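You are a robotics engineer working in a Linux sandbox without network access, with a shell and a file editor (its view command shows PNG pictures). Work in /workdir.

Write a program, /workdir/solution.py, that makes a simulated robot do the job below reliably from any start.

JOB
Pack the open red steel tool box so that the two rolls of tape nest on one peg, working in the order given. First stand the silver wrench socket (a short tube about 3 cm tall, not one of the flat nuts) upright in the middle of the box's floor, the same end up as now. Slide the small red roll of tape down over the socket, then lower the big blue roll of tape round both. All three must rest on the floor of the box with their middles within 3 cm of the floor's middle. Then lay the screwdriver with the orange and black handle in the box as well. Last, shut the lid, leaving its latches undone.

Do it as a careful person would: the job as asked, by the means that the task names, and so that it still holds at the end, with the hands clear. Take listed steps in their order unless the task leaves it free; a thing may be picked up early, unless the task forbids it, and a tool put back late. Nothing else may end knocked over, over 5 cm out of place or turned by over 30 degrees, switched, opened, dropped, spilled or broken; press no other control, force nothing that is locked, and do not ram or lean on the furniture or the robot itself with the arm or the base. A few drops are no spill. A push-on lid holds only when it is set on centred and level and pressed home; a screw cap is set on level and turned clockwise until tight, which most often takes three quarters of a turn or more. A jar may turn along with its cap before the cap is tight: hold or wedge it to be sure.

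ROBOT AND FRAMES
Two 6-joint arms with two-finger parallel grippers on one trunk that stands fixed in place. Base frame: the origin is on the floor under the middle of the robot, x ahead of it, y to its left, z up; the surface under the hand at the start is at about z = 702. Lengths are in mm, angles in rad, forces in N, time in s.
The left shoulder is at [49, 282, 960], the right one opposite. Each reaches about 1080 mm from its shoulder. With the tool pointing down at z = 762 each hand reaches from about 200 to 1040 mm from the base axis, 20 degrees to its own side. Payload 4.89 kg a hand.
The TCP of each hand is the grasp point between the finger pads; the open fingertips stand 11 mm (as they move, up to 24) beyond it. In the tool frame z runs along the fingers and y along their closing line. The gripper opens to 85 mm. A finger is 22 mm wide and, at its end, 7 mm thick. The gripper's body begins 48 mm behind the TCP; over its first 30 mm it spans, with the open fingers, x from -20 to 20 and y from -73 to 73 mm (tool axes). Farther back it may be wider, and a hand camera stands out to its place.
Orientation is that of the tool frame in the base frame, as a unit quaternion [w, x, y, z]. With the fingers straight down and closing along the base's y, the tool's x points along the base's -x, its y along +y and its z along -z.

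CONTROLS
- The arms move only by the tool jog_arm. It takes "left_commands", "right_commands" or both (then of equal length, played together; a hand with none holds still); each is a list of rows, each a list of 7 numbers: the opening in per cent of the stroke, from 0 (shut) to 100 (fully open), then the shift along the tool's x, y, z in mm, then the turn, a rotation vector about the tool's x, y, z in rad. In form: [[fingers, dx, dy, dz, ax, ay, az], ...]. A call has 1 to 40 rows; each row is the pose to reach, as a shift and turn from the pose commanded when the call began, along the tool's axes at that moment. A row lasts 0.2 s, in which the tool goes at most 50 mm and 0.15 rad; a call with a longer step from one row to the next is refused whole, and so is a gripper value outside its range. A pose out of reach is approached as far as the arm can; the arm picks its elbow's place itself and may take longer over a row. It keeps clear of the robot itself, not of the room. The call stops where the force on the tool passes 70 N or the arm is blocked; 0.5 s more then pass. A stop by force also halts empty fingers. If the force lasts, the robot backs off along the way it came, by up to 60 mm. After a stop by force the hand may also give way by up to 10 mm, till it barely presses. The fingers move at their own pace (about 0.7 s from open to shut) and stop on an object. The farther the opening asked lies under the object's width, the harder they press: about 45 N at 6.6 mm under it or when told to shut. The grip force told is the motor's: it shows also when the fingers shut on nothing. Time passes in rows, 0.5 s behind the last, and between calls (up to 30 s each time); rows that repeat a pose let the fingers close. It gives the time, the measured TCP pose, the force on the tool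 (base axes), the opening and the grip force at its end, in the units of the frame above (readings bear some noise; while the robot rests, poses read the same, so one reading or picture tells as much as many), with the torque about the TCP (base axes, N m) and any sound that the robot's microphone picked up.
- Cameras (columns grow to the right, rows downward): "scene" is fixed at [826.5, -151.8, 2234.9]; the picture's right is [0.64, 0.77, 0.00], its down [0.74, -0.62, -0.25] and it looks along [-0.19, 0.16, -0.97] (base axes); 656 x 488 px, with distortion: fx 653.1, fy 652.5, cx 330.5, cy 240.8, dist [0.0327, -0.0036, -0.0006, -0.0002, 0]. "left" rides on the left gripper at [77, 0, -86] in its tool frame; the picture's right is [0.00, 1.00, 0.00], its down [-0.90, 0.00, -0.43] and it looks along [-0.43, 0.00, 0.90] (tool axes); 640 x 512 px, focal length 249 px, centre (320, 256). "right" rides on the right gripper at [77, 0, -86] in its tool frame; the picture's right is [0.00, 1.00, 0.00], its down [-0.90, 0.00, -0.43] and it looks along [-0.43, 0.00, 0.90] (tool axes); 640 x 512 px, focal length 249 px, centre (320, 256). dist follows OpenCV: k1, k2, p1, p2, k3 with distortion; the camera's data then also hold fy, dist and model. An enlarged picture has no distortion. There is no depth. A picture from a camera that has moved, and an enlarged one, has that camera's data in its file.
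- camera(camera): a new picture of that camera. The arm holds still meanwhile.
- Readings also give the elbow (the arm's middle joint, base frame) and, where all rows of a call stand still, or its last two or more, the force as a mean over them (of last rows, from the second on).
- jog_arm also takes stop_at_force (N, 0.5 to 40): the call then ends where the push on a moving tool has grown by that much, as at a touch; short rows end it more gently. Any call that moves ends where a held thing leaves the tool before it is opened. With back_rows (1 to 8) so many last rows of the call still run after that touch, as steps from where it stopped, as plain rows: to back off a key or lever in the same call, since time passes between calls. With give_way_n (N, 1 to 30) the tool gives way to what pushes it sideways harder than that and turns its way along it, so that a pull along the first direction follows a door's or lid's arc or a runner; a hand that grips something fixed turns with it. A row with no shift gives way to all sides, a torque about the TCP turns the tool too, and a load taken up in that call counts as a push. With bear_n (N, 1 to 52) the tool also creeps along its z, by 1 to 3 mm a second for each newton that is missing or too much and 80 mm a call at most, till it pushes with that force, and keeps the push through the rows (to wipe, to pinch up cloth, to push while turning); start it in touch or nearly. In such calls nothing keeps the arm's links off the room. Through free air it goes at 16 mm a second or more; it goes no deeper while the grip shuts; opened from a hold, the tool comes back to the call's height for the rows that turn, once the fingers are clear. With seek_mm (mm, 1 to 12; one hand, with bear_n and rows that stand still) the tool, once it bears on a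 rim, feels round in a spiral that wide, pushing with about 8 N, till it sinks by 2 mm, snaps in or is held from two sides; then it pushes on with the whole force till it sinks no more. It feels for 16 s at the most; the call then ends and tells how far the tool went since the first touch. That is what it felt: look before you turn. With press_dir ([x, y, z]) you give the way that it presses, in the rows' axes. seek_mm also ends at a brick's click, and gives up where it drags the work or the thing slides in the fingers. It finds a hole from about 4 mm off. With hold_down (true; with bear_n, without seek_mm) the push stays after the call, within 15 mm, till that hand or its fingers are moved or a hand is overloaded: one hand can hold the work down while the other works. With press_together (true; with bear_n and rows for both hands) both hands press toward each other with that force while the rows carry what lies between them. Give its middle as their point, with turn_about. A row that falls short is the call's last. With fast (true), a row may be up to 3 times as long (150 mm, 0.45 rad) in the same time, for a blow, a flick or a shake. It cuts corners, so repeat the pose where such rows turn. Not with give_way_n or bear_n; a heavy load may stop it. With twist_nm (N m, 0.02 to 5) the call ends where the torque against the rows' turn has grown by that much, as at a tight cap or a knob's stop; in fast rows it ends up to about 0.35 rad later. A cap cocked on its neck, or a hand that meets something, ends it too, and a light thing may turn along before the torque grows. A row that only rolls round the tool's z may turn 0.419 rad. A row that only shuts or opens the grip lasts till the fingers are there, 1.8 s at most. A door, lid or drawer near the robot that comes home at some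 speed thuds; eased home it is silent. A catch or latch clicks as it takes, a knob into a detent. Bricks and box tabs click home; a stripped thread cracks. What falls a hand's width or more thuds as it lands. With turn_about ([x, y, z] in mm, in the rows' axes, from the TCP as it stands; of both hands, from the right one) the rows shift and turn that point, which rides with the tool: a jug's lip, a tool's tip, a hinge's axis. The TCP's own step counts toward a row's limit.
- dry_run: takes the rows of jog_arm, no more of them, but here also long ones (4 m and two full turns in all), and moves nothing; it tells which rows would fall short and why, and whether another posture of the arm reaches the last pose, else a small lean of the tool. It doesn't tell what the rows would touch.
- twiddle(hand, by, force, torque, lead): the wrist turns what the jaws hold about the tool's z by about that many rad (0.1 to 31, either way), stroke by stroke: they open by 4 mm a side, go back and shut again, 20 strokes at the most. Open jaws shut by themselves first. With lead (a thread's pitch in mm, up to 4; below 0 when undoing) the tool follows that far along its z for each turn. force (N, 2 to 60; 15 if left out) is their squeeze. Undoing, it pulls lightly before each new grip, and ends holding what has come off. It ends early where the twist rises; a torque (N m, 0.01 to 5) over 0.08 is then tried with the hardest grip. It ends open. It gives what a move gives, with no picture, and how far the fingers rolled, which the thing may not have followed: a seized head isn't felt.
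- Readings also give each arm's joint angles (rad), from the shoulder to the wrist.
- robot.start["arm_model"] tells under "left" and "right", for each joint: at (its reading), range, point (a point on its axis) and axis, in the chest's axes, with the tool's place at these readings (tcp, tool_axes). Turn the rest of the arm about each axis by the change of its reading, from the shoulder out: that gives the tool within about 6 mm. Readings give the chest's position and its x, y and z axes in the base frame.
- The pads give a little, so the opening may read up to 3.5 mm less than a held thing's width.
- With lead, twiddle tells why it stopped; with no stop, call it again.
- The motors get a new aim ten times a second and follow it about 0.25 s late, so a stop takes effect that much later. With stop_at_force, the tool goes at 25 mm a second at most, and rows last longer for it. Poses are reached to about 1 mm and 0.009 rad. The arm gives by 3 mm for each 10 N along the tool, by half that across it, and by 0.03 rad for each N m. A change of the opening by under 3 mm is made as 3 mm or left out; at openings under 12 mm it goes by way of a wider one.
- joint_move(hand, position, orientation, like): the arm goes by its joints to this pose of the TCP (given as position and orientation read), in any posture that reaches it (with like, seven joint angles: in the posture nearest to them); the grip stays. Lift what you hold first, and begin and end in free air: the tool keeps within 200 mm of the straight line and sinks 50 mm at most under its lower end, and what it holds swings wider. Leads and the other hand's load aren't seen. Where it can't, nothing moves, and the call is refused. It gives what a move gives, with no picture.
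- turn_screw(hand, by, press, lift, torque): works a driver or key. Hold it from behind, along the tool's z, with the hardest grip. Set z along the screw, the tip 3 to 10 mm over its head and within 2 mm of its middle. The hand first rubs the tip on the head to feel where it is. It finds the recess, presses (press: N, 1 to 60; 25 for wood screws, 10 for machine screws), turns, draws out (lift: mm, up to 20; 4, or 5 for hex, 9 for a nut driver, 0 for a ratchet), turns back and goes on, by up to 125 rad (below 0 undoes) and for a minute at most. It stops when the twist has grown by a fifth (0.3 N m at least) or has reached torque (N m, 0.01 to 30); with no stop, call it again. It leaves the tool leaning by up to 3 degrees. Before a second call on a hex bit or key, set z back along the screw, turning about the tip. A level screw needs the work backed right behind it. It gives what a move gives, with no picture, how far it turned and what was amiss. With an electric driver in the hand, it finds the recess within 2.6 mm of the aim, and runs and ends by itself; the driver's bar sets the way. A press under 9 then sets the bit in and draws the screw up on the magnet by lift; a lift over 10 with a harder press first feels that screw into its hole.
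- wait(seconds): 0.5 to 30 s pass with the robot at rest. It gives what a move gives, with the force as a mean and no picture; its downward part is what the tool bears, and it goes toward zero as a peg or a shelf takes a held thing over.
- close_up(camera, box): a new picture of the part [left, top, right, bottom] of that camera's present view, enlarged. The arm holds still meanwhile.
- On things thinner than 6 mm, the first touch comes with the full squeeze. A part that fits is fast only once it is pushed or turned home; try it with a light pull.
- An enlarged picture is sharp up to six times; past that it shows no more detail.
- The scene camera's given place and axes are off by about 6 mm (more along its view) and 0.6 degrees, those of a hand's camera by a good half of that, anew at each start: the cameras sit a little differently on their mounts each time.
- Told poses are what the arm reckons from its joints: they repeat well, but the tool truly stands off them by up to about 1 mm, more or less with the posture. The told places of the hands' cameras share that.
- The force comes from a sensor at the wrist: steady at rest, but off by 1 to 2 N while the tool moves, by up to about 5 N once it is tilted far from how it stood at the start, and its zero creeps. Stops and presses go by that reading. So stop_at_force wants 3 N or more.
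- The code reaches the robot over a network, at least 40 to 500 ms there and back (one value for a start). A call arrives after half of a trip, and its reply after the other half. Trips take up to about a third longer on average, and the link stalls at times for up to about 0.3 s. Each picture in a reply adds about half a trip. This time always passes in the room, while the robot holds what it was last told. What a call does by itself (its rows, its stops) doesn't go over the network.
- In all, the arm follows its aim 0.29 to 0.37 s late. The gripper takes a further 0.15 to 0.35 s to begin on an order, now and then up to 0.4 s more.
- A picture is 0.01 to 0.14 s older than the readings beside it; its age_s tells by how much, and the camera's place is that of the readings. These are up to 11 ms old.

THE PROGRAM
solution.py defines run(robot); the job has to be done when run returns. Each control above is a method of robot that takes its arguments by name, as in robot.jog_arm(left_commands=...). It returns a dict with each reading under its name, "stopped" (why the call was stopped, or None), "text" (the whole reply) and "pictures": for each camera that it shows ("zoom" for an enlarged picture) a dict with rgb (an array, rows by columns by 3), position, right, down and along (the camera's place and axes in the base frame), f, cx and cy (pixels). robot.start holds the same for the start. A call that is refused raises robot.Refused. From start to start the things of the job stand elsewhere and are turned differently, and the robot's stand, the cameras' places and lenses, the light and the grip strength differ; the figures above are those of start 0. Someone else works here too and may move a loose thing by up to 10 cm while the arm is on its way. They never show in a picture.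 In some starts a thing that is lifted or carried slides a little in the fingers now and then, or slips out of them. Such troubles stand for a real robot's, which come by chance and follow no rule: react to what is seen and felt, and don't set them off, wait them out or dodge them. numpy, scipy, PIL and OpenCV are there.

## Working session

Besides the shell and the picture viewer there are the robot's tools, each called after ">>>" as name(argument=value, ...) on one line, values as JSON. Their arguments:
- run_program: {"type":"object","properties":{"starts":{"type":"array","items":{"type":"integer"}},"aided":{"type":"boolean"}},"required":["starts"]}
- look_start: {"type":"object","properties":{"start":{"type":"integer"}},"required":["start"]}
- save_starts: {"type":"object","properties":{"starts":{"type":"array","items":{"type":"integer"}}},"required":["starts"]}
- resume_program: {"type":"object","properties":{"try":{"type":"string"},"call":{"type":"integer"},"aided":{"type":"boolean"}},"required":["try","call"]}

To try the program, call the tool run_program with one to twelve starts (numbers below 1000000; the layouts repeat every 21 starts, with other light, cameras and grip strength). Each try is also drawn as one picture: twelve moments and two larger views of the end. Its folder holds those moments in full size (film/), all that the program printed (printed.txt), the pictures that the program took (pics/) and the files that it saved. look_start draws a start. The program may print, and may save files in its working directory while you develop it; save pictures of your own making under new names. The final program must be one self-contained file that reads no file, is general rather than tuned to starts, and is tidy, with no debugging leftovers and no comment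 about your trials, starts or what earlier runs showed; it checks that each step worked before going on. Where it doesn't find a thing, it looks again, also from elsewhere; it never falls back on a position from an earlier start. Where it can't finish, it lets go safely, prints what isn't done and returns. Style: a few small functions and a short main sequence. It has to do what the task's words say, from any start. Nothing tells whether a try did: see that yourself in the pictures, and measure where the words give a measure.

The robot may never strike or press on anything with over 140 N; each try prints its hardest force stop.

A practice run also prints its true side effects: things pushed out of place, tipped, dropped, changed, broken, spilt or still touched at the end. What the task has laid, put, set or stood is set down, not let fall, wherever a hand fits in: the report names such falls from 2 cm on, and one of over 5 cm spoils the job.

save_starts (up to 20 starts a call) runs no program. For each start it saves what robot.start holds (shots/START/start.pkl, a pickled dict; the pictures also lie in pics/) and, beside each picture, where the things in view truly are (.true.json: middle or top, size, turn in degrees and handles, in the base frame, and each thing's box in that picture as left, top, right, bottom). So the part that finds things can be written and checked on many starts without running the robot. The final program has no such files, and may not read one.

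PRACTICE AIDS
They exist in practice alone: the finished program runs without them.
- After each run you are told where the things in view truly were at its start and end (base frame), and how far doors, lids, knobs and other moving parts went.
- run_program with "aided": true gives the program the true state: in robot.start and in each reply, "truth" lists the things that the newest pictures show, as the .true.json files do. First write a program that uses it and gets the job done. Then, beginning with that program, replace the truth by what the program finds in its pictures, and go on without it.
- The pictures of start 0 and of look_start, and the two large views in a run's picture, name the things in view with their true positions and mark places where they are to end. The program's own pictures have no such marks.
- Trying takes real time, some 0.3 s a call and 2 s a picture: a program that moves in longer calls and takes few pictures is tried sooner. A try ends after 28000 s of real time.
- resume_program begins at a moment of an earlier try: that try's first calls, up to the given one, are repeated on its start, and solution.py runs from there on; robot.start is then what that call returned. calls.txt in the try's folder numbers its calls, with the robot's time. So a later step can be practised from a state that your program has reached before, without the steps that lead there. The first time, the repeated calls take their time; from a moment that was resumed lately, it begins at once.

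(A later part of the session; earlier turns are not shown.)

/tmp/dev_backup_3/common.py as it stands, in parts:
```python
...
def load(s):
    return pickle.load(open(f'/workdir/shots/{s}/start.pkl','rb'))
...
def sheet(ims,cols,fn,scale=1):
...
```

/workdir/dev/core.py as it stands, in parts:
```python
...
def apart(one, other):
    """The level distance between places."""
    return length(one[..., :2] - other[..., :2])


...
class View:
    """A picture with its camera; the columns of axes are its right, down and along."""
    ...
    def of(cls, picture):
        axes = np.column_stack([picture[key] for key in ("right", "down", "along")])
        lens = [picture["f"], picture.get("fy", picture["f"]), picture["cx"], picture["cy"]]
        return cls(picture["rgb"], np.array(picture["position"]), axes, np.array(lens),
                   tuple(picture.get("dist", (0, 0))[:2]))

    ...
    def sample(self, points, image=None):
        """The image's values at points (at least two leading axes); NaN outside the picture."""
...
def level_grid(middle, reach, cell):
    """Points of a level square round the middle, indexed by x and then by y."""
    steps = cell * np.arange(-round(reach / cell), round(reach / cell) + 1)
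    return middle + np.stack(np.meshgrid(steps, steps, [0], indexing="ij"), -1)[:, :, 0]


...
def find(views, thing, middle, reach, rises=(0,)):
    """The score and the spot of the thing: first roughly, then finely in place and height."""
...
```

```bash
cd /workdir; sed -n 430,850p solution.py
```

```text
    leaned by lead toward the lid's outside.  Once the lid has tipped onto the lower pad,
    its edge stays on one spot of it, so that the box is not dragged.
    """
    inward, poses = heading(slant), []
    last = np.arcsin(19 / -edge[0])
    for share in np.linspace(0, 1, 25):
        hinge, axes = box.lid(box.opening + share * (last - box.opening))
        lean = lead + share * (0.7 - lead)
        along = inward * np.cos(lean) - UP * np.sin(lean)
        across = inward * np.sin(lean) + UP * np.cos(lean)
        point = (edge + along * np.interp(share, [0, 0.3, 0.9, 1], [21, 6, 6, -2.4])
                 + across * np.interp(share, [0, 0.3], [11, LID_GAP / 2]))
        tool = np.column_stack([np.cross(across, along), across, along]) @ turn(flip * UP)
        poses.append(as_pose(hinge + axes @ point, axes @ tool))
    before = shifted(poses[0], -65 * tool_axes(poses[0])[:, 2])
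    return np.array([at_height(before, max(before[2], BENCH + LOOK_HEIGHT)), before, *poses])


def plan_lid(box, clutter):
    """The hand, its poses and the way out from under the edge that shut the lid best."""
    holds = [((-LID_REACH, y, 0), 0.0, 0) for y in (0, -50, 50)]
    holds += [((-205, -side * BOX_LENGTH / 2, 0), side * slant, 8)
              for side, slant in product((-1, 1), (1.0, np.pi / 2))]
    balls, plans = gripper_balls(LID_GAP), []
    for hand, (edge, slant, cost), lead, flip in product(SIDE, holds, (0, -0.2, -0.4), (0, np.pi)):
        poses = lid_path(box, np.array(edge), slant, lead, flip)
        way_out = -18 * box.axes @ heading(slant) - 8 * UP
        room = min(clearance(hand, poses, balls, []).min(),
                   clearance(hand, poses[:2], balls, box.slabs()).min() + 10)
        beside = clutter.room(shifted(poses[-1], way_out), balls[balls[:, 2] < -20])
        if room > 5:
            score = min(room, 20) + min(beside, 40) - cost - 10 * abs(lead)
            plans.append((score, hand, poses, way_out))
    if not plans:
        raise Trouble("no hand reaches the lid")
    return max(plans, key=first)[1:]


# ---------------------------------------------------------------- pictures

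@dataclass(eq=False)
class View:
    """A picture with its camera; the columns of axes are its right, down and along."""
    rgb: np.ndarray
    position: np.ndarray
    axes: np.ndarray
    lens: np.ndarray
    radial: tuple = (0, 0)

    @classmethod
    def of(cls, picture):
        axes = np.column_stack([picture[key] for key in ("right", "down", "along")])
        lens = [picture["f"], picture.get("fy", picture["f"]), picture["cx"], picture["cy"]]
        return cls(picture["rgb"], np.array(picture["position"]), axes, np.array(lens),
                   tuple(picture.get("dist", (0, 0))[:2]))

    def corrected(self, mount):
        """The view from a camera that is shifted and turned on its mount."""
        return replace(self, position=self.position + self.axes @ mount[:3],
                       axes=self.axes @ turn(mount[3:6]))

    def project(self, points):
        local = (points - self.position) @ self.axes
        flat = local[..., :2] / np.maximum(local[..., 2:], 1e-3)
        square = np.minimum((flat ** 2).sum(-1, keepdims=True), 2)
        flat = flat * (1 + self.radial[0] * square + self.radial[1] * square ** 2)
        return flat * self.lens[:2] + self.lens[2:] - 0.5

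    def ground(self, pixels, z):
        """The points at the height z that these pixels show."""
        flat = (pixels + 0.5 - self.lens[2:]) / self.lens[:2]
        flat = flat / (1 + self.radial[0] * (flat ** 2).sum(-1, keepdims=True))
        rays = flat @ self.axes[:, :2].T + self.axes[:, 2]
        return self.position + rays * (z - self.position[2]) / rays[..., 2:]

    def sample(self, points, image=None):
        """The image's values at points (at least two leading axes); NaN outside the picture."""
        image = np.float32(self.rgb if image is None else image)
        pixels = np.float32(self.project(points))
        values = cv2.remap(image, pixels.reshape(-1, pixels.shape[-2], 2), None, cv2.INTER_LINEAR,
                           borderValue=[np.nan] * 4)
        return values.reshape(pixels.shape[:-1] + image.shape[2:])


def level_grid(middle, reach, cell):
    """Points of a level square round the middle, indexed by x and then by y."""
    steps = cell * np.arange(-round(reach / cell), round(reach / cell) + 1)
    return middle + np.stack(np.meshgrid(steps, steps, [0], indexing="ij"), -1)[:, :, 0]


def bench_marks(view):
    """Places and descriptors of the marks on the bench, found as it looks from above."""
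    middle = view.ground(np.array(view.rgb.shape[1::-1]) / 2, BENCH)
    cell = 0.8 * length(middle - view.position) / view.lens[0]
    grid = level_grid(middle, 300 * cell, cell)
    grey = view.sample(grid).mean(-1)
    seen = np.uint8(ndimage.binary_erosion(np.isfinite(grey), iterations=8))
    grey = cv2.createCLAHE(3).apply(np.uint8(np.nan_to_num(grey, nan=128)))
    marks, descriptors = cv2.SIFT_create(2500, contrastThreshold=0.02).detectAndCompute(grey, seen)
    cells = np.reshape([(mark.pt[1] - 0.25, mark.pt[0] - 0.25, 0) for mark in marks], (-1, 3))
    return grid[0, 0] + cell * cells, descriptors


def mount_error(views):
    """The camera's shift and turn on its mount that make the views agree about the bench."""
    pairs = []
    for (one, (a, looks_a)), (two, (b, looks_b)) in combinations(
            [(view, bench_marks(view)) for view in views], 2):
        if min(len(a), len(b)) > 2:
            best = [(m.queryIdx, m.trainIdx)
                    for m, n in cv2.BFMatcher().knnMatch(looks_a, looks_b, 2)
                    if m.distance < 0.8 * n.distance and length(a[m.queryIdx] - b[m.trainIdx]) < 35]
            i, j = np.array(best, int).reshape(-1, 2).T
            pairs.append((one, one.project(a[i]), two, two.project(b[j])))
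    mount, spread = np.zeros(6), np.array([3, 3, 5, 0.006, 0.006, 0.006])

    def misfit(mount):
        gaps = [one.corrected(mount).ground(p, BENCH) - two.corrected(mount).ground(q, BENCH)
                for one, p, two, q in pairs]
        return np.concatenate([mount / spread, *(gap[:, :2].ravel() for gap in gaps)])

    for scale in (4, 1.5, 0.7):
        fit = optimize.least_squares(misfit, mount, loss="cauchy", f_scale=scale, x_scale=spread)
        mount = fit.x
    return mount


# ---------------------------------------------------------------- finding things

def blur(image, sigma):
    return cv2.GaussianBlur(image, (0, 0), sigma)


def shades(rgb):
    """Measures of colour whose differences hardly depend on the light."""
    r, g, b = np.moveaxis(np.log(np.float32(rgb) + 8), -1, 0)
    return {"red": r - g, "blue": b - r, "orange": np.minimum(r - g, g - b), "light": r + g}


def standing_out(view, views, grid, floor):
    """Where (0 to 1) the view shows something else than the others see on the floor behind."""
    behind = view.ground(view.project(grid), floor)
    own, gaps = np.log(view.sample(behind) + 8), []
    for other in views:
        if other is not view:
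            gap = own - np.log(other.sample(behind) + 8)
            coded = np.uint8(np.clip(128 + 200 * np.nan_to_num(gap[::4, ::4]), 0, 255))
            light = cv2.resize(cv2.medianBlur(coded, 19), gap.shape[1::-1]) / 200 - 0.64
            gaps.append(np.nan_to_num(blur(length(gap - light), 1), nan=1))
    return np.minimum(np.sort(gaps, 0)[1] / 0.2, 1) + 0 * own[..., 0]


def from_above(views, thing, grid):
    """Maps of the shades that tell the thing; the socket, a mirror, looks odd in every view."""
    if thing is LYING_SOCKET:
        whites = [np.nan_to_num(view.sample(grid).min(-1), nan=100) for view in views]
        return {"glint": np.mean([abs(blur(white, 0.7) - blur(white, 2)) for white in whites], 0)}
    if thing is SOCKET:
        floor = grid[0, 0, 2] - thing.seen_at
        stack = np.ma.masked_invalid([standing_out(view, views, grid, floor) for view in views])
        return {"odd": stack.mean(0).filled(1)}
    return shades(np.ma.masked_invalid([view.sample(grid) for view in views]).mean(0).filled(100))


def pattern(thing, x, y, cell):
    """What the thing shows from above: (shade, one region, another, their usual contrast)."""
    def band(value, low, high):
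        return np.clip(np.minimum(value - low, high - value) / cell + 0.5, 0, 1)

    radius, sector = np.hypot(x, y), np.floor(np.arctan2(y, x) * 4 / np.pi) % 8
    if thing is SOCKET:
        disc, ring = band(radius, -1, 10.5), band(radius, 17, 23)
        return [("odd", disc, ring * (sector == k), 0.8) for k in range(8)]
    if thing is LYING_SOCKET:
        beyond = band(abs(x), 17, 23) * band(y, -6, 6)
        return [("glint", band(x - along, -4.3, 4.3) * band(side * y, 2, 7), beyond, 10)
                for along, side in product((-8.7, 0, 8.7), (-1, 1))]
    if thing is DRIVER:
        black, tests = band(x, -33, 28) * band(y, -13, 13), []
        for low, high, half in ((-49, -33, 15), (28, 51, 12)):
            orange = band(x, low, high) * band(y, -half, half)
            round_it = band(x, low - 6, high + 6) * band(y, -half - 6, half + 6) - orange
            tests += [("orange", orange, round_it, 0.3), ("light", orange, black, 1.5),
                      ("red", orange, black, 0.5)]
        return tests
    inner, outer = thing.core
    core, tape = band(radius, inner, outer), band(radius, outer, outer + 4)
    quarters = [sector // 2 == k for k in range(4)]
    return [("light", core, tape, 0.5),
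            *((thing.name.split()[0], tape * part, core * part, 0.6) for part in quarters)]


def matches(views, thing, middle, reach, cell, yaws=(0,), count=1):
    """For each yaw the best few spots near the middle, each with a score (about 1 at best)."""
    grid = level_grid(middle + thing.seen_at * UP, reach + 1.5 * thing.extent, cell)
    maps = from_above(views, thing, grid)
    for yaw in yaws:
        x, y, _ = np.moveaxis(level_grid(0, thing.extent, cell) @ turn(yaw * UP), -1, 0)
        tests = [cv2.filter2D(maps[shade], -1, one / one.sum() - other / other.sum()) / usual
                 for shade, one, other, usual in pattern(thing, x, y, cell)]
        score = (apart(grid, middle) <= reach) * np.exp(np.log(np.maximum(tests, 0.05)).mean(0))
        for _ in range(count):
            at = np.unravel_index(score.argmax(), score.shape)
            yield float(score[at]), np.r_[grid[at][:2], middle[2], yaw]
            score = score * (apart(grid, grid[at]) > 20)


def find(views, thing, middle, reach, rises=(0,)):
    """The score and the spot of the thing: first roughly, then finely in place and height."""
    def best(middle, rises, *search):
        return max((match for rise in rises
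                    for match in matches(views, thing, middle[:3] + rise * UP, *search)), key=first)

    turns = np.radians(np.arange(0, 360, 10) if thing is DRIVER else [0])
    score, spot = best(middle, rises, reach, 3 if thing is DRIVER else 1.5, turns)
    if thing is SOCKET:
        return best(spot, (0,), 4, 1)
    for step in (6, 2, 1):
        turns = spot[3] + np.radians([0, -0.7 * step, 0.7 * step] if thing is DRIVER else [0])
        score, spot = best(spot, (0, -step, step) if len(rises) > 1 else (0,), 6, 0.5, turns)
    return score, spot


def still_there(view, thing, spot):
    """Whether a single close view shows the thing at its spot; the socket shows by its edges."""
    if thing is not SOCKET:
        score, seen = find([view], thing, spot, 25)
        return score > 0.4 and apart(seen, spot) < (12 if thing is DRIVER else 5)
    grid = level_grid(spot[:3] + 16 * UP, 40, 0.7)
    tone = np.log(np.nan_to_num(view.sample(grid).mean(-1)) + 8)
    edges = abs(blur(tone, 1) - blur(tone, 3))
    return edges[apart(grid, spot) < 11].mean() > 0.03


def slopes(views, spot, height):
    """How the brightness slopes in each view, round a point at that height over the spot."""
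    grid = level_grid(spot[:3] + height * UP, 21, 0.5)
    tones = [np.log(np.nan_to_num(view.sample(grid).mean(-1)) + 20) for view in views]
    return np.array([np.dstack(np.gradient(blur(tone, 1))) for tone in tones])


def mean_over(image, region):
    """The image's mean in the region, wherever that lies wholly inside it."""
    inside = slice(len(region) // 2, -(len(region) // 2))
    return cv2.filter2D(np.float32(image), -1, region / region.sum())[inside, inside]


def ring_edges(slope, inner, outer):
    """How strong the edges are in each quarter of a ring."""
    offsets = level_grid(0, 16, 0.5)[..., :2]
    ring = (length(offsets) >= inner) & (length(offsets) < outer)
    edges = np.median(length(slope), 0) + 1e-4
    return np.array([mean_over(edges, ring & (offsets * signs >= 0).all(-1))
                     for signs in product((-1, 1), repeat=2)])


def uprightness(views, spot):
    """An upright socket shows a ring of edges round a plain middle."""
    slope = slopes(views, spot, 19)
    return 0.7 * (ring_edges(slope, 7, 10.5).min(0) / ring_edges(slope, 0, 6).mean(0)).max()


def socket_stance(views, spot, sure=1.1):
    """Upright, lying or inverted; inverted, it shows a thin circle round the drive's square."""
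    slope = slopes(views, spot, SOCKET.height)
    beside = np.maximum(ring_edges(slope, 7, 8), ring_edges(slope, 11, 15)).mean(0)
    scores = {"upright": uprightness(views, spot), "lying": sure,
              "inverted": (ring_edges(slope, 8.7, 9.9).min(0) / beside).max()}
    return max(scores, key=scores.get)


def mouth_yaw(views, spot):
    """Where a lying socket's mouth points: its slots run along it, its groove and foot across."""
    slope, offsets = slopes(views, spot, 19), level_grid(0, 16, 0.5)[..., :2]

    def fit(yaw):
        along, across = heading(np.array([yaw, yaw + np.pi / 2]))[:, :2]
        u, v = offsets @ along, abs(offsets @ across)
        crosswise = (abs(slope @ along) - abs(slope @ across)).mean(0)
        lines = ((abs(u + 3.2) < 0.8) | (abs(u + 13.5) < 1)) & (v < 6)
        slots = (abs(u - 6) < 7) & (v < 11)
        return (2 * mean_over(crosswise, lines) - 3 * mean_over(crosswise, slots)).max()

    return max(np.radians(np.arange(0, 360, 4)), key=fit)


def agreement(views, grid):
    """How alike (1 at best) the fine marks are that the views show at the grid's points."""
    tones = [np.log(view.sample(grid).mean(-1) + 8) for view in views]
    marks = [blur(tone, 0.8) - blur(tone, 2) for tone in tones]
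    alike = [2 * blur(a * b, 3) / (blur(a * a + b * b, 3) + 1e-6)
             for a, b in combinations(marks, 2)]
    return np.sort(np.nan_to_num(alike), 0)[-3:].mean(0)


def find_socket(views, middle, reach, but, fallen):
    """The score and the spot of the socket; other small things look as odd, so more is asked.

    It has to look upright, or if it may have fallen, very odd and with bare floor round it.
    Where it has rolled against something, only its glints tell it.
    """
    def candidates(thing, *search):
        return [(score, spot) for rise in (0, BOX_FLOOR)
                for score, spot in matches(views, thing, middle + rise * UP, reach, *search)
                if all(apart(spot, place) > 20 for place in but)]

    def judged(score, spot):
        grid = level_grid(spot[:3], 40, 1.25)
        lies = (fallen and score > 0.7
                and np.mean(agreement(views, grid)[apart(grid, spot) > 22] > 0.55) > 0.5)
        return score * max(uprightness(views, spot) / 2, lies), spot

    score, spot = max((judged(*match) for match in candidates(SOCKET, 1.5, (0,), 8)), key=first)
    found = [(score, find(views, SOCKET, spot, 2)[1])]
    if fallen and score < 0.6:
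        found += [(0.4 * score ** 4, spot) for score, spot
                  in candidates(LYING_SOCKET, 1, np.radians(range(0, 180, 15)), 3)]
    return max(found, key=first)


def relief(views, grid):
    """The height over the bench of what lies at the grid's points; NaN where it is not plain."""
    rises = np.arange(0, 150, 3)
    alike = np.array([agreement(views, grid + rise * UP) for rise in rises])
    return np.where(alike.max(0) > 0.55, rises[alike.argmax(0)], np.nan)


class Clutter:
    """What stands round a spot, as the distance to anything higher than each of some levels."""
    LEVEL = 8

    def __init__(self, views, spot, thing=None, reach=150):
        self.spot, self.cell = spot, reach / 120
        self.grid = level_grid(np.r_[spot[:2], BENCH], reach, self.cell)
        heights = np.nan_to_num(relief(views, self.grid), nan=35)
        if thing:
            middles, radii = thing.balls(spot)
            outside = (apart(self.grid[..., None, :], middles) - radii).min(-1)
            low = heights < spot[2] - BENCH + thing.height + 10
            heights[outside < np.where(low, 12, 4)] = 0
        heights = ndimage.median_filter(heights, 7)
        distance = ndimage.distance_transform_edt
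        self.distances = np.dstack([
            self.cell * (distance(heights <= level) - distance(heights > level))
            if heights.max() > level else np.full(heights.shape, 99)
            for level in np.arange(self.LEVEL, 160, self.LEVEL)])

    def room(self, poses, balls):
        """The least level room between the tool's balls and the clutter."""
        feet = carried(poses, balls) - 0.8 * balls[:, 3:] * UP
        cells = (feet - self.grid[0, 0]) / [self.cell, self.cell, self.LEVEL]
        cells[..., 2] = np.maximum(cells[..., 2] - 1, 0)
        rooms = ndimage.map_coordinates(self.distances, np.moveaxis(cells, -1, 0), order=0, cval=99)
        return (rooms - balls[:, 3]).min(-1) + 4

    def free_places(self):
        """Places near the middle, those with the most room round them first."""
        places, rooms = (table[48:-48:24, 48:-48:24] for table in (self.grid, self.distances))
        order = np.argsort(-np.minimum(rooms[..., 0], 90), axis=None, kind="stable")
        return places.reshape(-1, 3)[order]


def fit_box(views, box, sigma, swing=False):
    """The score and the box whose outline, with its lid, best encloses the red in the views."""
    reds = [np.clip(shades(view.rgb)["red"], 0.1, 0.55) for view in views]
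    edges = [red - blur(red, sigma) for red in reds]
    ends = (-BOX_LENGTH / 2, BOX_LENGTH / 2)
    body = np.array([*product((-BOX_DEPTH / 2, BOX_DEPTH / 2), ends, (0, BOX_RIM))])
    lid = np.array([*product((-LID_REACH, 0), ends, (0, LID_SKIRT))])

    def moved(by):
        return Box(box.middle + [*by[:2], 0], box.yaw + by[2] / 200,
                   box.opening + (by[3] / 200 if swing else 0))

    def misfit(by):
        tried, total = moved(by), 0
        hinge, axes = tried.lid(tried.opening)
        for view, edge in zip(views, edges):
            inside = np.zeros(edge.shape, np.uint8)
            for corners in (tried.point(body), hinge + lid @ axes.T):
                pixels = np.int32(16 * np.clip(view.project(corners), -2e4, 2e4))
                cv2.fillConvexPoly(inside, cv2.convexHull(pixels), 1, shift=4)
            total -= np.vdot(inside, edge)
        return total / sigma / len(views)

    simplex = 2 * sigma * np.eye(4 + swing, 3 + swing, -1)
    fit = optimize.minimize(misfit, simplex[0], method="Nelder-Mead",
                            options=dict(initial_simplex=simplex, xatol=0.2, fatol=np.inf))
    return -fit.fun, moved(fit.x)


def find_box(views):
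    """The score and the box at the first view's largest patch of red, turned as it fits best."""
    labels = ndimage.label(blur(shades(views[0].rgb)["red"], 3) > 0.5)[0]
    patch = labels == 1 + np.bincount(labels.ravel(), minlength=2)[1:].argmax()
    if patch.sum() < 3000:
        return 0, None
    middle = views[0].ground(np.argwhere(patch).mean(0)[::-1], BENCH + BOX_RIM) - BOX_RIM * UP
    fits = [fit_box(views, Box(middle - 50 * heading(yaw), yaw, 1.7), 15)
            for yaw in np.arange(8) * np.pi / 4]
    return fit_box(views, max(fits, key=first)[1], 4, swing=True)


# ---------------------------------------------------------------- moving and looking

class Arms:
    """The robot's two hands with their cameras: one works while the other is parked."""

    def __init__(self, robot):
        self.robot, self.reading = robot, robot.start
        self.hand, self.box, self.load = "left", None, None
        self.asked = dict.fromkeys(SIDE, STROKE)
        self.mounts = {}

    def pose(self):
        w, *xyz = self.reading[self.hand + "_orientation"]
        axes = Rotation.from_quat([*xyz, w]).as_matrix()
        return unwound(self.hand, as_pose(self.reading[self.hand + "_position"], axes))

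    def gap(self):
        return self.reading[self.hand + "_finger_gap"]
```

```bash
cd /workdir; sed -n 850,1270p solution.py; cat dev/check.py
```

```text
        return self.reading[self.hand + "_finger_gap"]

    def jog(self, shifts, turns, **options):
        grip = np.full(len(shifts), 100 * self.asked[self.hand] / STROKE)
        rows = np.column_stack([grip, shifts, turns]).tolist()
        try:
            self.reading = self.robot.jog_arm(**{self.hand + "_commands": rows}, **options)
        except self.robot.Refused as refusal:
            raise Trouble(f"a move was refused: {refusal}") from refusal
        stopped = self.reading["stopped"] or ""
        if "left the tool" in stopped or (self.load is not None and self.gap() < 6):
            self.load = None
            raise Mishap("a thing slipped out of the fingers")
        return stopped

    def follow(self, poses, step=45, **options):
        """Go straight from pose to pose; with stop_at_force, only until something is met."""
        path = interpolate([self.pose(), *(unwound(self.hand, pose) for pose in poses)], step, 0.14)
        for part in np.array_split([*path, path[-1]], 1 + len(path) // 38):
            here = self.pose()
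            axes = tool_axes(here)
            turns = Rotation.from_matrix(axes.T @ tool_axes(part)).as_rotvec()
            stopped = self.jog((part - here)[:, :3] @ axes, turns, **options)
            if stopped and not options:
                raise Trouble(stopped)
            if stopped:
                return

    def feel(self, pose, step=5, force=8):
        """Go gently toward the pose; how far short of it the hand was stopped."""
        self.follow([pose], step, stop_at_force=force)
        return length((self.pose() - pose)[:3])

    def set_gap(self, gap):
        self.asked[self.hand] = float(np.clip(gap, 0, STROKE))
        self.jog(np.zeros((3, 3)), np.zeros((3, 3)))
        return self.gap()

    def rise(self, height=CARRY_HEIGHT, step=30):
        if self.pose()[2] < BENCH + height - 5:
            self.follow([at_height(self.pose(), BENCH + height)], step)

    def travel(self, goal):
        """Go to a pose above the clutter: straight, round the box's lid or over it."""
        self.rise()
        start, goal = self.pose(), unwound(self.hand, goal)
        top = max(BENCH + LOOK_HEIGHT, start[2], goal[2])
        routes, slabs = [[], [at_height(start, goal[2])], [at_height(goal, start[2])]], []
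        if self.box:
            slabs = self.box.slabs()
            for x, y in ((-150, 0), *product((0, 150), (-330, 330))):
                beside = self.box.point([x, y, CARRY_HEIGHT])
                routes.append([unwound(self.hand, np.r_[beside, goal[3:]])])
        routes.append([at_height(start, top), at_height(goal, top)])
        routes += [[np.r_[pose[:4], 0, 0] for pose in route] for route in routes[1:]]
        balls = gripper_balls(self.gap())
        balls = balls if self.load is None else np.vstack([balls, self.load])
        best, most = None, -7
        for route in routes:
            path = interpolate([start, *route, goal], 30, 0.2)
            room = clearance(self.hand, path, balls, slabs, margin=0).min()
            if room > most + 2:
                best, most = route, room
            if most > 25:
                break
        if best is None:
            raise Trouble(f"the {self.hand} hand finds no free way")
        self.follow([*best, goal])

    def park(self):
        if length(self.pose() - parking(self.hand)) > 5:
            self.travel(parking(self.hand))

    def use(self, hand):
        if hand != self.hand:
            self.park()
            self.hand = hand

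    def picture(self, box=None):
        """The view of the working hand's camera, or of a part of it enlarged."""
        if box is None:
            picture = self.robot.camera(camera=self.hand)["pictures"][self.hand]
        else:
            picture = self.robot.close_up(camera=self.hand, box=box)["pictures"]["zoom"]
        return View.of(picture).corrected(self.mounts.get(self.hand, np.zeros(6)))

    def close_up(self, middle, radius):
        """A view that a circle on the bench fills."""
        pose, view = self.pose(), View.of(self.robot.start["pictures"][self.hand])
        axes = tool_axes(pose)
        view = replace(view, position=pose[:3] + axes @ CAMERA_PLACE, axes=axes @ CAMERA_AXES)
        circle = np.r_[middle[:2], BENCH] + radius * heading(np.arange(12) * np.pi / 6)
        pixels, size = view.project(circle), np.array(view.rgb.shape[1::-1])
        corners = np.clip(pixels.min(0), 0, size - 40), np.clip(pixels.max(0), 40, size)
        return self.picture(np.concatenate(corners).astype(int).tolist())

    def overview(self):
        self.park()
        return View.of(self.robot.camera(camera="scene")["pictures"]["scene"])

    def look(self, middle, *radii, hand=None):
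        """Turn a hand round above the place; for each radius, four views from all sides."""
        self.use(hand or min(SIDE, key=lambda side: apart(vantage(side, middle), middle)
                             + 30 * (side != self.hand)))
        self.rise()
        self.set_gap(STROKE)
        pose, views = vantage(self.hand, middle), []
        for step in LOOK_TURNS if self.pose()[3] < pose[3] else -LOOK_TURNS:
            self.travel(pose + step)
            views.append([self.close_up(middle, radius) for radius in radii])
        return list(zip(*views))

    def calibrate(self, hand):
        """Find how the hand's camera sits, from turned, shifted and leaned views of the bench."""
        middle = np.array([480.0, -80.0, BENCH])
        views = [*self.look(middle, 260, hand=hand)[0]]
        for shift in ([90, 110, 20, 0, 0.25, 0], [-40, -110, 20, 0, 0, 0.25]):
            self.travel(vantage(hand, middle) + shift)
            views.append(self.close_up(middle, 260))
        self.mounts[hand] = mount_error(views)


# ---------------------------------------------------------------- the job

SEARCH_PLACES = [(400, -110), (720, 70), (400, -470), (720, -290), (400, 250), (720, 430),
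                 (720, -650), (400, 610), (400, -830)]


class Packer(Arms):
    """The steps of the job, each checked by what the hands see and feel."""

    def __init__(self, robot):
        super().__init__(robot)
        self.spots = {}         # where things were last seen or held
        self.homes = {}         # what stood round them where they were first found
        self.handled = set()    # things that the fingers may have touched
        self.laid = set()       # things that were set down, and have not been lifted since
        self.packed = 0         # how many things, in their order, are in place
        self.failed = []        # hands and poses that did not work
        self.doubted = []       # spots where a close view missed the thing

    def prepare(self):
        for self.hand in SIDE:
            self.park()
        for hand in ("right", "left"):
            self.calibrate(hand)
        self.locate_box()

    def locate_box(self):
        score, box = find_box([self.overview()])
        for x, y in SEARCH_PLACES:
            if score > 40:
                self.box = box
                return self.refit_box(self.look(box.middle, 600)[0])
            score, box = find_box(self.look(np.array([x, y, BENCH]), 600)[0])
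        raise Trouble("the tool box is not to be seen")

    def refit_box(self, views):
        guesses = [Box(self.box.point([x, y, 0]), self.box.yaw, self.box.opening + swing)
                   for x, y, swing in product((-50, 0, 50), (-50, 0, 50), (-0.08, 0.08))]
        rough = max((fit_box(views, guess, 9, swing=True) for guess in guesses), key=first)[1]
        score, self.box = fit_box(views, rough, 2.5, swing=True)
        return score

    def hints(self, thing):
        """Places to look at: where it was last, where the scene camera sees it, then all round."""
        if thing in self.spots:
            yield self.spots[thing]
        if thing is not SOCKET:
            score, spot = find([self.overview()], thing, np.array([550, 0, BENCH]), 800)
            if score > 0.35:
                yield spot
        for x, y in SEARCH_PLACES:
            yield np.array([x, y, BENCH])
        for x, y in SEARCH_PLACES:
            yield np.array([x - 140, y - 170, BENCH])

    def locate(self, thing):
        """The thing's spot and the views that show it from right above."""
        misled = []
        for place in self.hints(thing):
            for radius in (250 if thing is SOCKET else 190, 190, 190, 190):
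                place = np.r_[place[:2], BENCH]
                views, = self.look(place, radius)
                if thing is SOCKET:
                    score, spot = find_socket(views, place, 240, misled, thing in self.handled)
                else:
                    score, spot = find(views, thing, place, 240, (0, 15, 30, 55))
                if apart(spot, place) < 30:
                    if score > 0.6:
                        return spot, views
                    misled.append(spot)
                if score < (0.2 if thing is SOCKET else 0.45):
                    break
                place = spot
        raise Trouble(f"the {thing.name} is not to be seen")

    def targets(self, thing):
        if thing is DRIVER:
            return driver_targets(self.box, self.spots[BLUE_TAPE])
        floor = self.box.point([0, 0, BOX_FLOOR])
        inside = floor if thing is SOCKET else self.spots[THINGS[THINGS.index(thing) - 1]]
        return any_way_round(np.r_[inside[:2], floor[2]])

    def shut_on(self, move):
        """Shut the fingers; a socket caught askew of its flats may snap out, so it is turned."""
        if 22 < self.set_gap(0) < 23.5 and move.thing is SOCKET:
            self.follow([move.grip + [0, 0, 0, 0.18, 0, 0]])
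            self.set_gap(32)
            self.follow([move.grip])
            self.set_gap(0)
        return self.gap()

    def take(self, move):
        thing, spot = move.thing, move.spot
        self.use(move.hand)
        self.set_gap(thing.opening)
        self.travel(at_height(move.grip, BENCH + CARRY_HEIGHT))
        self.feel(shifted(move.grip, 55 * UP))
        seen_before = any(apart(spot, other) < 5 for other in self.doubted)
        if not (seen_before or still_there(self.picture(), thing, spot)):
            self.doubted.append(spot)
            raise Mishap(f"the {thing.name} has been moved")
        self.handled.add(thing)
        if (self.feel(move.grip) > thing.grip_depth / 2
                or not thing.width - 5 < self.shut_on(move) < thing.opening - 8):
            raise Trouble(f"the {thing.name} could not be gripped")
        self.laid.discard(thing)
        middles, radii = thing.balls(spot)
        self.load = np.column_stack([(middles - move.grip[:3]) @ tool_axes(move.grip), radii])

    def set_down(self, thing, pose):
        """Lower the held thing until it rests, let it go and draw the hand out."""
        self.feel(shifted(pose, (0 if thing is BLUE_TAPE else -7) * UP), step=1.2, force=5)
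        self.load = None
        self.laid.add(thing)
        self.set_gap(self.gap() + 14)
        self.follow([shifted(self.pose(), 40 * UP)], 10)

    def approach(self, thing, pose):
        """Bring the held thing to just over where it is to rest."""
        short = self.feel(shifted(pose, 9 * UP), step=3, force=6)
        if short > {SOCKET: 8, DRIVER: 18}.get(thing, 3):
            raise Trouble(f"something is in the way of the {thing.name}")

    def put(self, move):
        thing, release = move.thing, move.release
        self.travel(at_height(release, BENCH + CARRY_HEIGHT))
        self.feel(shifted(release, 50 * UP))
        if thing.core:
            expected = move.target[:3] + (self.pose() - release)[:3]
            score, seen = find([self.picture()], thing, expected, 20, (0, -8))
            if score > 0.5:
                release = shifted(release, expected - seen[:3])
                self.feel(shifted(release, 38 * UP))
        if thing is BLUE_TAPE:
            release = on_far_edge(release, move.target)
        self.approach(thing, release)
        self.set_down(thing, release)

    def let_go(self, move):
        """Set a held thing down where it was taken, or if there is no way back, where it is."""
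        if self.load is not None:
            with suppress(Trouble):
                self.travel(at_height(move.grip, BENCH + CARRY_HEIGHT))
        if self.load is not None:
            with suppress(Trouble):
                below = at_height(self.pose(), move.grip[2])
                self.feel(shifted(below, 12 * UP))
                self.set_down(move.thing, below)
        self.load = None
        self.set_gap(move.thing.opening)

    def carry(self, move):
        """Make the move; whatever happens, the hand ends empty."""
        try:
            self.take(move)
            self.put(move)
            self.spots[move.thing] = move.target
        except Trouble as trouble:
            if not isinstance(trouble, Mishap):
                self.failed.append((move.hand, move.grip if self.load is None else move.release))
            self.let_go(move)
            self.spots[move.thing] = self.pose()
            raise

    def ways(self, thing, spot, targets):
        """The ways to move the thing; round the red roll, the blue one is held by its top."""
        if thing is BLUE_TAPE and apart(spot, self.spots[RED_TAPE]) < 15:
            thing = FILLED_BLUE_TAPE
        return level_ways(thing, spot, targets)

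    def pack(self, thing):
        spot, views = self.locate(thing)
        clutter = Clutter(views, spot, thing)
        self.homes.setdefault(thing, clutter)
        if thing is SOCKET and thing in self.handled:
            stance, spot[3] = socket_stance(views, spot), mouth_yaw(views, spot)
            if stance != "upright":
                return self.right_socket(spot, stance == "lying", clutter)
        ways = self.ways(thing, spot, self.targets(thing))
        self.carry(best_move(thing, ways, self.box, clutter, clutter, self.failed))

    def unpack(self, thing):
        """Take the thing back to the bench, so that those before it can be put right."""
        spot, views = self.locate(thing)
        self.spots[thing] = spot
        if self.box.holds(spot):
            home, clutter = self.homes[thing], Clutter(views, spot, thing)
            targets = home.spot[None] if thing is DRIVER else any_way_round(home.spot)
            ways = self.ways(thing, spot, targets)
            self.carry(best_move(thing, ways, self.box, clutter, home, self.failed))

    def right_socket(self, spot, lying, clutter):
        """Tip the socket toward upright, or take it to where there is room for that."""
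        home = self.homes[SOCKET]
        there = clutter if apart(spot, home.spot) < 120 else home
        places = [place for place in there.free_places() if not self.box.holds(place)]
        targets = np.vstack([any_way_round(place) for place in places[:8]])
        ways = [*tipping_ways(spot[None] if lying else any_way_round(spot), lying, targets),
                *level_ways(LYING_SOCKET if lying else SOCKET, spot,
                            handiest(targets, lying, self.box, there), cost=15)]
        self.carry(best_move(SOCKET, ways, self.box, clutter, there, self.failed))

    def in_place(self, thing, views):
        """Whether the thing rests on the box's floor as it should."""
        floor = self.box.point([0, 0, BOX_FLOOR])
        rises = (0,) if thing is SOCKET else (0, 15)
        score, spot = find(views, thing, floor, 190 if thing is DRIVER else 40, rises)
        if thing is SOCKET and score < 0.55:    # the red roll round it hides its outline
            score, spot = find(views, RED_TAPE, floor, 40)
        if score < 0.55:
            return False
        self.spots[thing] = spot
        if thing is SOCKET:
            return apart(spot, floor) < 14 and socket_stance(views, spot, sure=2) == "upright"
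        if thing is DRIVER:
            return spot[2] < floor[2] + 14 and all(map(self.box.holds, thing.balls(spot)[0]))
        inside = self.spots[THINGS[THINGS.index(thing) - 1]]
        return apart(spot, floor) < 26 and apart(spot, inside) < 12 and spot[2] < floor[2] + 5

    def count_packed(self):
        """How many of the things, in their order, are in place; what fell there does not count."""
        wide, close = self.look(self.box.middle, 600, 190)
        self.refit_box(wide)
        for count, thing in enumerate(THINGS):
            if thing not in self.laid or not self.in_place(thing, close):
                return count
        return len(THINGS)

    def fill_box(self):
        """Pack the first thing that is not in place, again and again, until all of them are."""
        troubles = Counter()
        for _ in range(40):
            early = [thing for thing in THINGS[self.packed + 1:]
                     if thing in self.spots and self.box.holds(self.spots[thing])]
            try:
                if early:
                    self.unpack(early[-1])
                else:
                    self.pack(THINGS[self.packed])
            except Trouble as trouble:
                troubles[str(trouble)] += not isinstance(trouble, Mishap)
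                if troubles[str(trouble)] > 5:
                    raise
                print("trying again:", trouble)
            self.packed = self.count_packed()
            if self.packed == len(THINGS):
                return
        raise Trouble("too many tries")

    def lower_lid(self, views):
        hand, poses, way_out = plan_lid(self.box, Clutter(views, self.box.middle, reach=330))
        self.use(hand)
        self.set_gap(LID_GAP)
        self.travel(poses[0])
        if self.feel(poses[1]) > 4 or self.feel(poses[2]) > 8:
            raise Trouble("the fingers did not get round the lid's edge")
        self.follow(poses[3:-2], 20)
        self.follow(poses[-2:], 4, stop_at_force=15)
        under = self.pose()
        self.follow([shifted(under, way_out)], 1.5)
        self.follow([shifted(under, 1.7 * way_out + 54 * UP)], 15)
        self.box.opening = 0

    def lid_is_shut(self):
        """Whether the lid's top, near its front edge, lies as low as on a shut box."""
        front = self.box.point([-80, 0, 0])
        heights = relief(self.look(front, 200)[0], level_grid(front, 25, 1.25))
        return np.mean(abs(heights - BOX_RIM - LID_SKIRT) < 5) > 0.5

    def shut_lid(self):
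        for _ in range(3):
            try:
                self.lower_lid(self.look(self.box.middle, 600)[0])
            except Trouble as trouble:
                print("trying again:", trouble)
                self.follow([shifted(self.pose(), -65 * tool_axes(self.pose())[:, 2])], 15)
            if self.lid_is_shut():
                return
            self.locate_box()
            if self.box.opening < 1:
                break
        raise Trouble("the lid is not shut")


def run(robot):
    packer = Packer(robot)
    try:
        packer.prepare()
        packer.fill_box()
        packer.shut_lid()
        print("done: the box is packed and shut")
    except (Trouble, robot.Refused) as trouble:
        undone = [f"pack the {thing.name}" for thing in THINGS[packer.packed:]] + ["shut the lid"]
        print(f"not done: {', '.join(undone)} ({trouble})")
    with suppress(Trouble):
        packer.park()
"""sheet: the last close view of the open box and the end of each try"""
import sys,glob,json,numpy as np,cv2
from PIL import Image
from common import sheet
ims=[]
for d in sorted(glob.glob(f'/workdir/runs/{sys.argv[1]}_start*'),key=lambda d:int(d.split('start')[-1])):
    calls=[l.split()[-1] for l in open(d+'/calls.txt')]
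    pics=sorted(glob.glob(d+'/pics/*.png'),key=lambda p:int(p.split('/')[-1].split('_')[0]))
    a=Image.open(pics[-9]).convert('RGB').resize((330,290)); b=Image.open(sorted(glob.glob(d+'/film/*.png'))[-1]).convert('RGB').resize((390,290))
    im=np.hstack([a,b]); cv2.putText(im,d.split('start')[-1],(5,24),0,.9,(255,255,0),2); ims.append(im)
sheet(ims,2,'/tmp/a.png')
```

```bash
cd /workdir/dev; python check.py 052; ls -la /tmp/a.png; python -c "
from PIL import Image; print(Image.open('/tmp/a.png').size)"; cat ../runs/052_start95/printed.txt; ls ../runs/052_start95
```

```text
-rw-r--r-- 1 agent agent 3784085 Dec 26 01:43 /tmp/a.png
(1440, 1740)
trying again: a thing slipped out of the fingers
trying again: a thing slipped out of the fingers
trying again: a thing slipped out of the fingers
trying again: a thing slipped out of the fingers
done: the box is packed and shut
calls.txt
film
film.png
pics
printed.txt
solution.py
```

View /tmp/a.png

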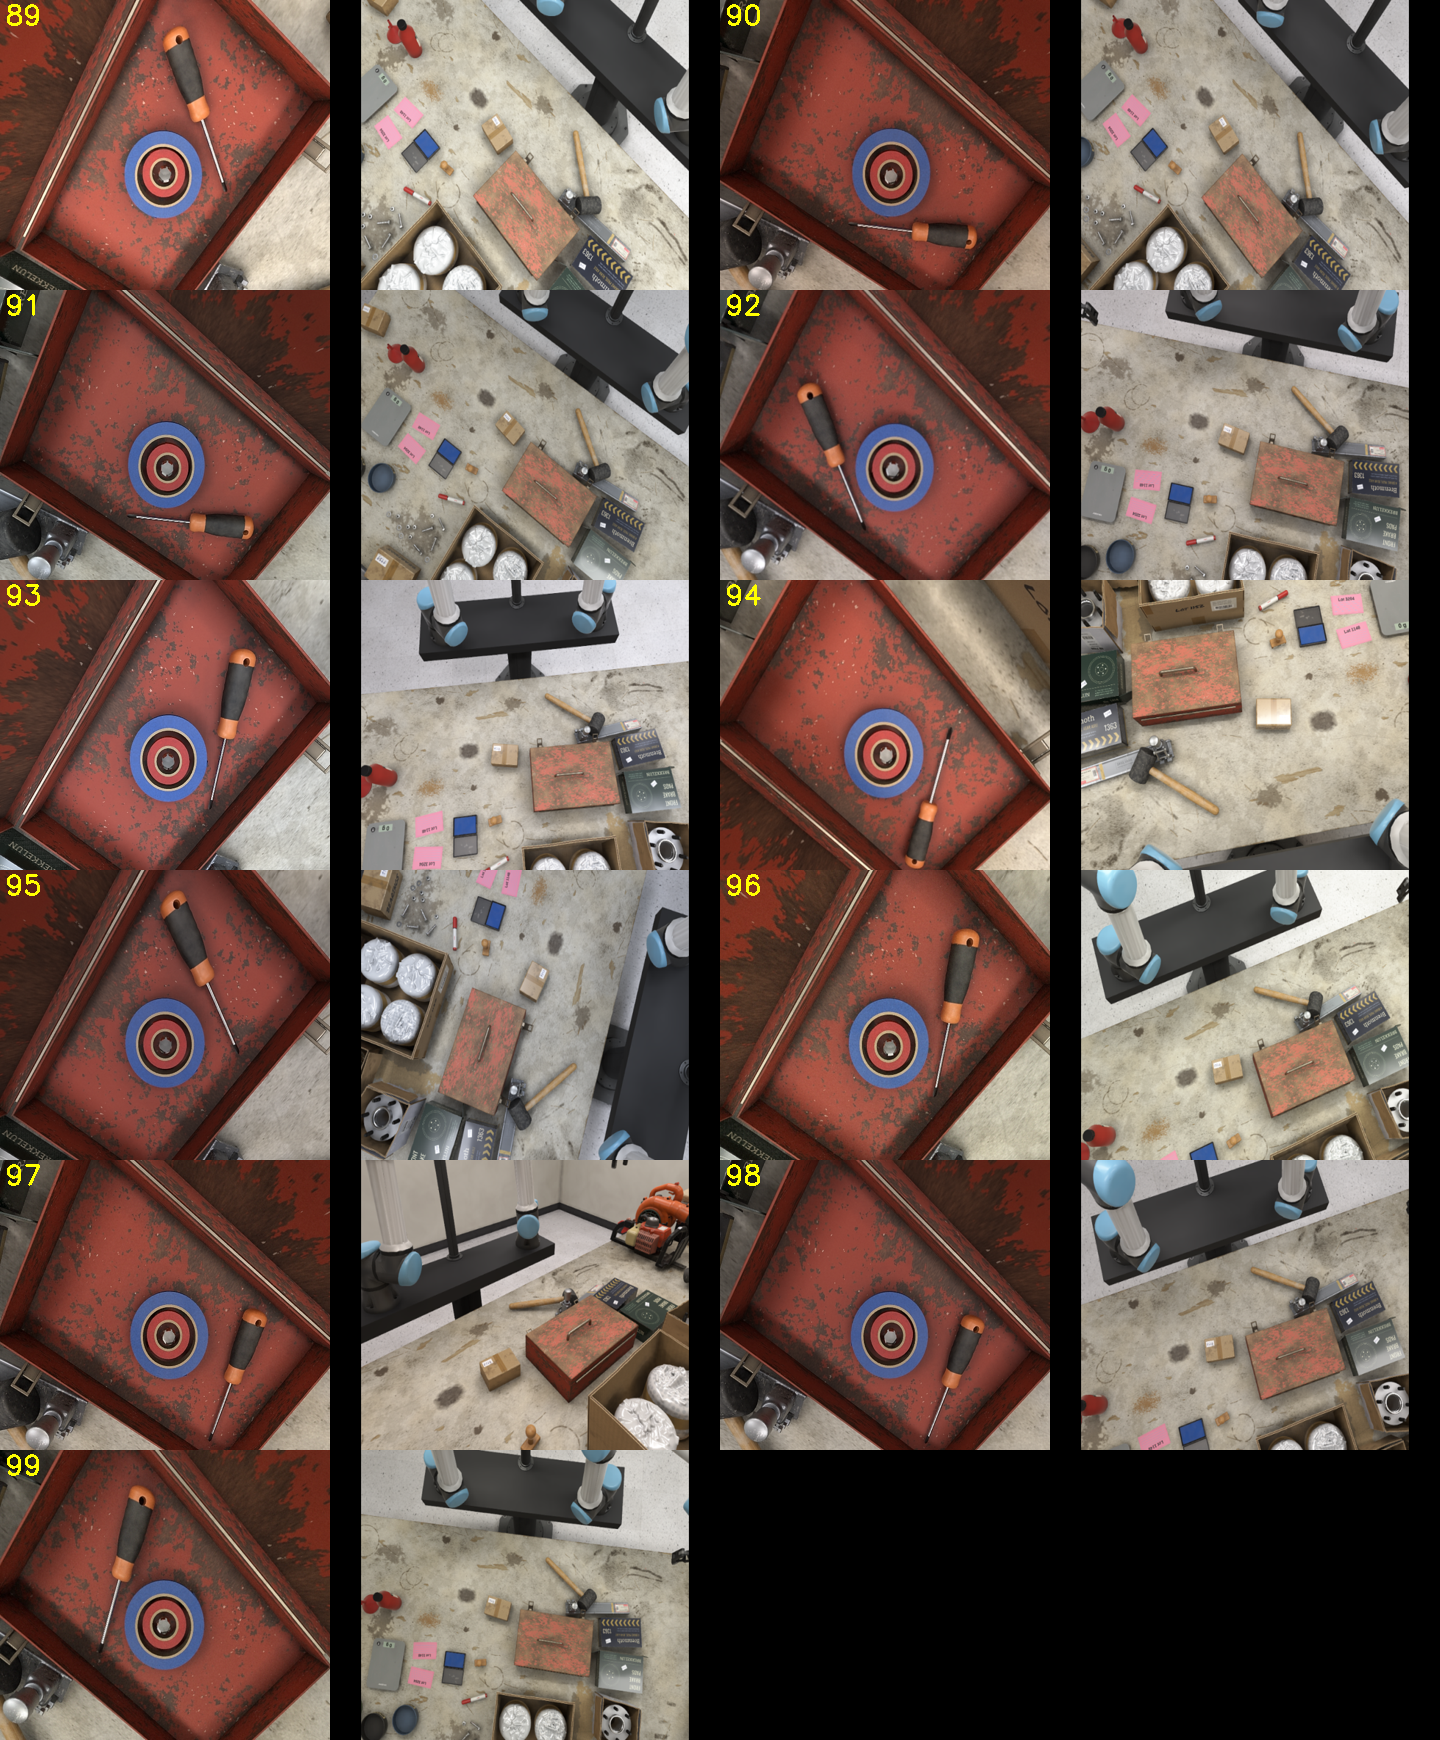

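```bash
cd /workdir/dev; cat > /tmp/m.py <<'E'
import sys,glob,json,numpy as np,cv2
sys.path.insert(0,'/workdir/dev')
from PIL import Image
import core as c
from common import sheet
true={89:(789,139),90:(739,139),91:(739,139),92:(739,189),93:(789,189),94:(724,228),95:(739,189),96:(739,189),97:(739,139),98:(689,189),99:(739,239)}
ims=[]
for s,xy in true.items():
    d=f'/workdir/runs/052_start{s}'
    pics=sorted(glob.glob(d+'/pics/*.png'),key=lambda p:int(p.split('/')[-1].split('_')[0]))
    views=[]
    for p in (pics[-9],pics[-11],pics[-13],pics[-15]):
        j=json.load(open(p[:-4]+'.json')); j['rgb']=np.array(Image.open(p).convert('RGB'))
        views.append(c.View.of(j))
    floor=np.r_[xy,705.]
    out=[]
    for t in (c.RED_TAPE,c.BLUE_TAPE):
        sc,sp=c.find(views,t,floor,40,(0,15)); out.append((t.name,round(sc,2),round(float(c.apart(sp,floor)),1),round(sp[2],1)))
        if t is c.RED_TAPE: red=sp
    print(s,out)
    g=c.level_grid(np.r_[red[:2],730.],26,0.2)
    row=[np.uint8(np.nan_to_num(v.sample(g))) for v in views[:2]]
    im=np.ascontiguousarray(np.hstack(row)); cv2.putText(im,str(s),(5,24),0,.9,(255,255,0),2); ims.append(im)
sheet(ims,3,'/tmp/b.png')
E
python /tmp/m.py
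```

```text
89 [('red tape', 0.34, 10.1, np.float64(720.0)), ('blue tape', 0.6, 11.1, np.float64(706.0))]
90 [('red tape', 0.28, 4.1, np.float64(708.0)), ('blue tape', 0.57, 5.8, np.float64(711.0))]
91 [('red tape', 0.71, 1.6, np.float64(726.0)), ('blue tape', 0.81, 4.3, np.float64(718.0))]
92 [('red tape', 0.41, 8.4, np.float64(711.0)), ('blue tape', 0.58, 11.4, np.float64(707.0))]
93 [('red tape', 0.4, 5.0, np.float64(712.0)), ('blue tape', 0.55, 6.5, np.float64(708.0))]
94 [('red tape', 0.84, 5.7, np.float64(699.0)), ('blue tape', 1.19, 7.1, np.float64(702.0))]
95 [('red tape', 0.35, 6.5, np.float64(722.0)), ('blue tape', 0.6, 4.7, np.float64(711.0))]
96 [('red tape', 0.36, 5.3, np.float64(699.0)), ('blue tape', 0.64, 5.0, np.float64(725.0))]
97 [('red tape', 0.31, 2.1, np.float64(715.0)), ('blue tape', 0.69, 1.0, np.float64(717.0))]
98 [('red tape', 0.39, 5.8, np.float64(696.0)), ('blue tape', 0.57, 2.1, np.float64(719.0))]
99 [('red tape', 0.45, 6.7, np.float64(706.0)), ('blue tape', 0.64, 6.0, np.float64(708.0))]
```

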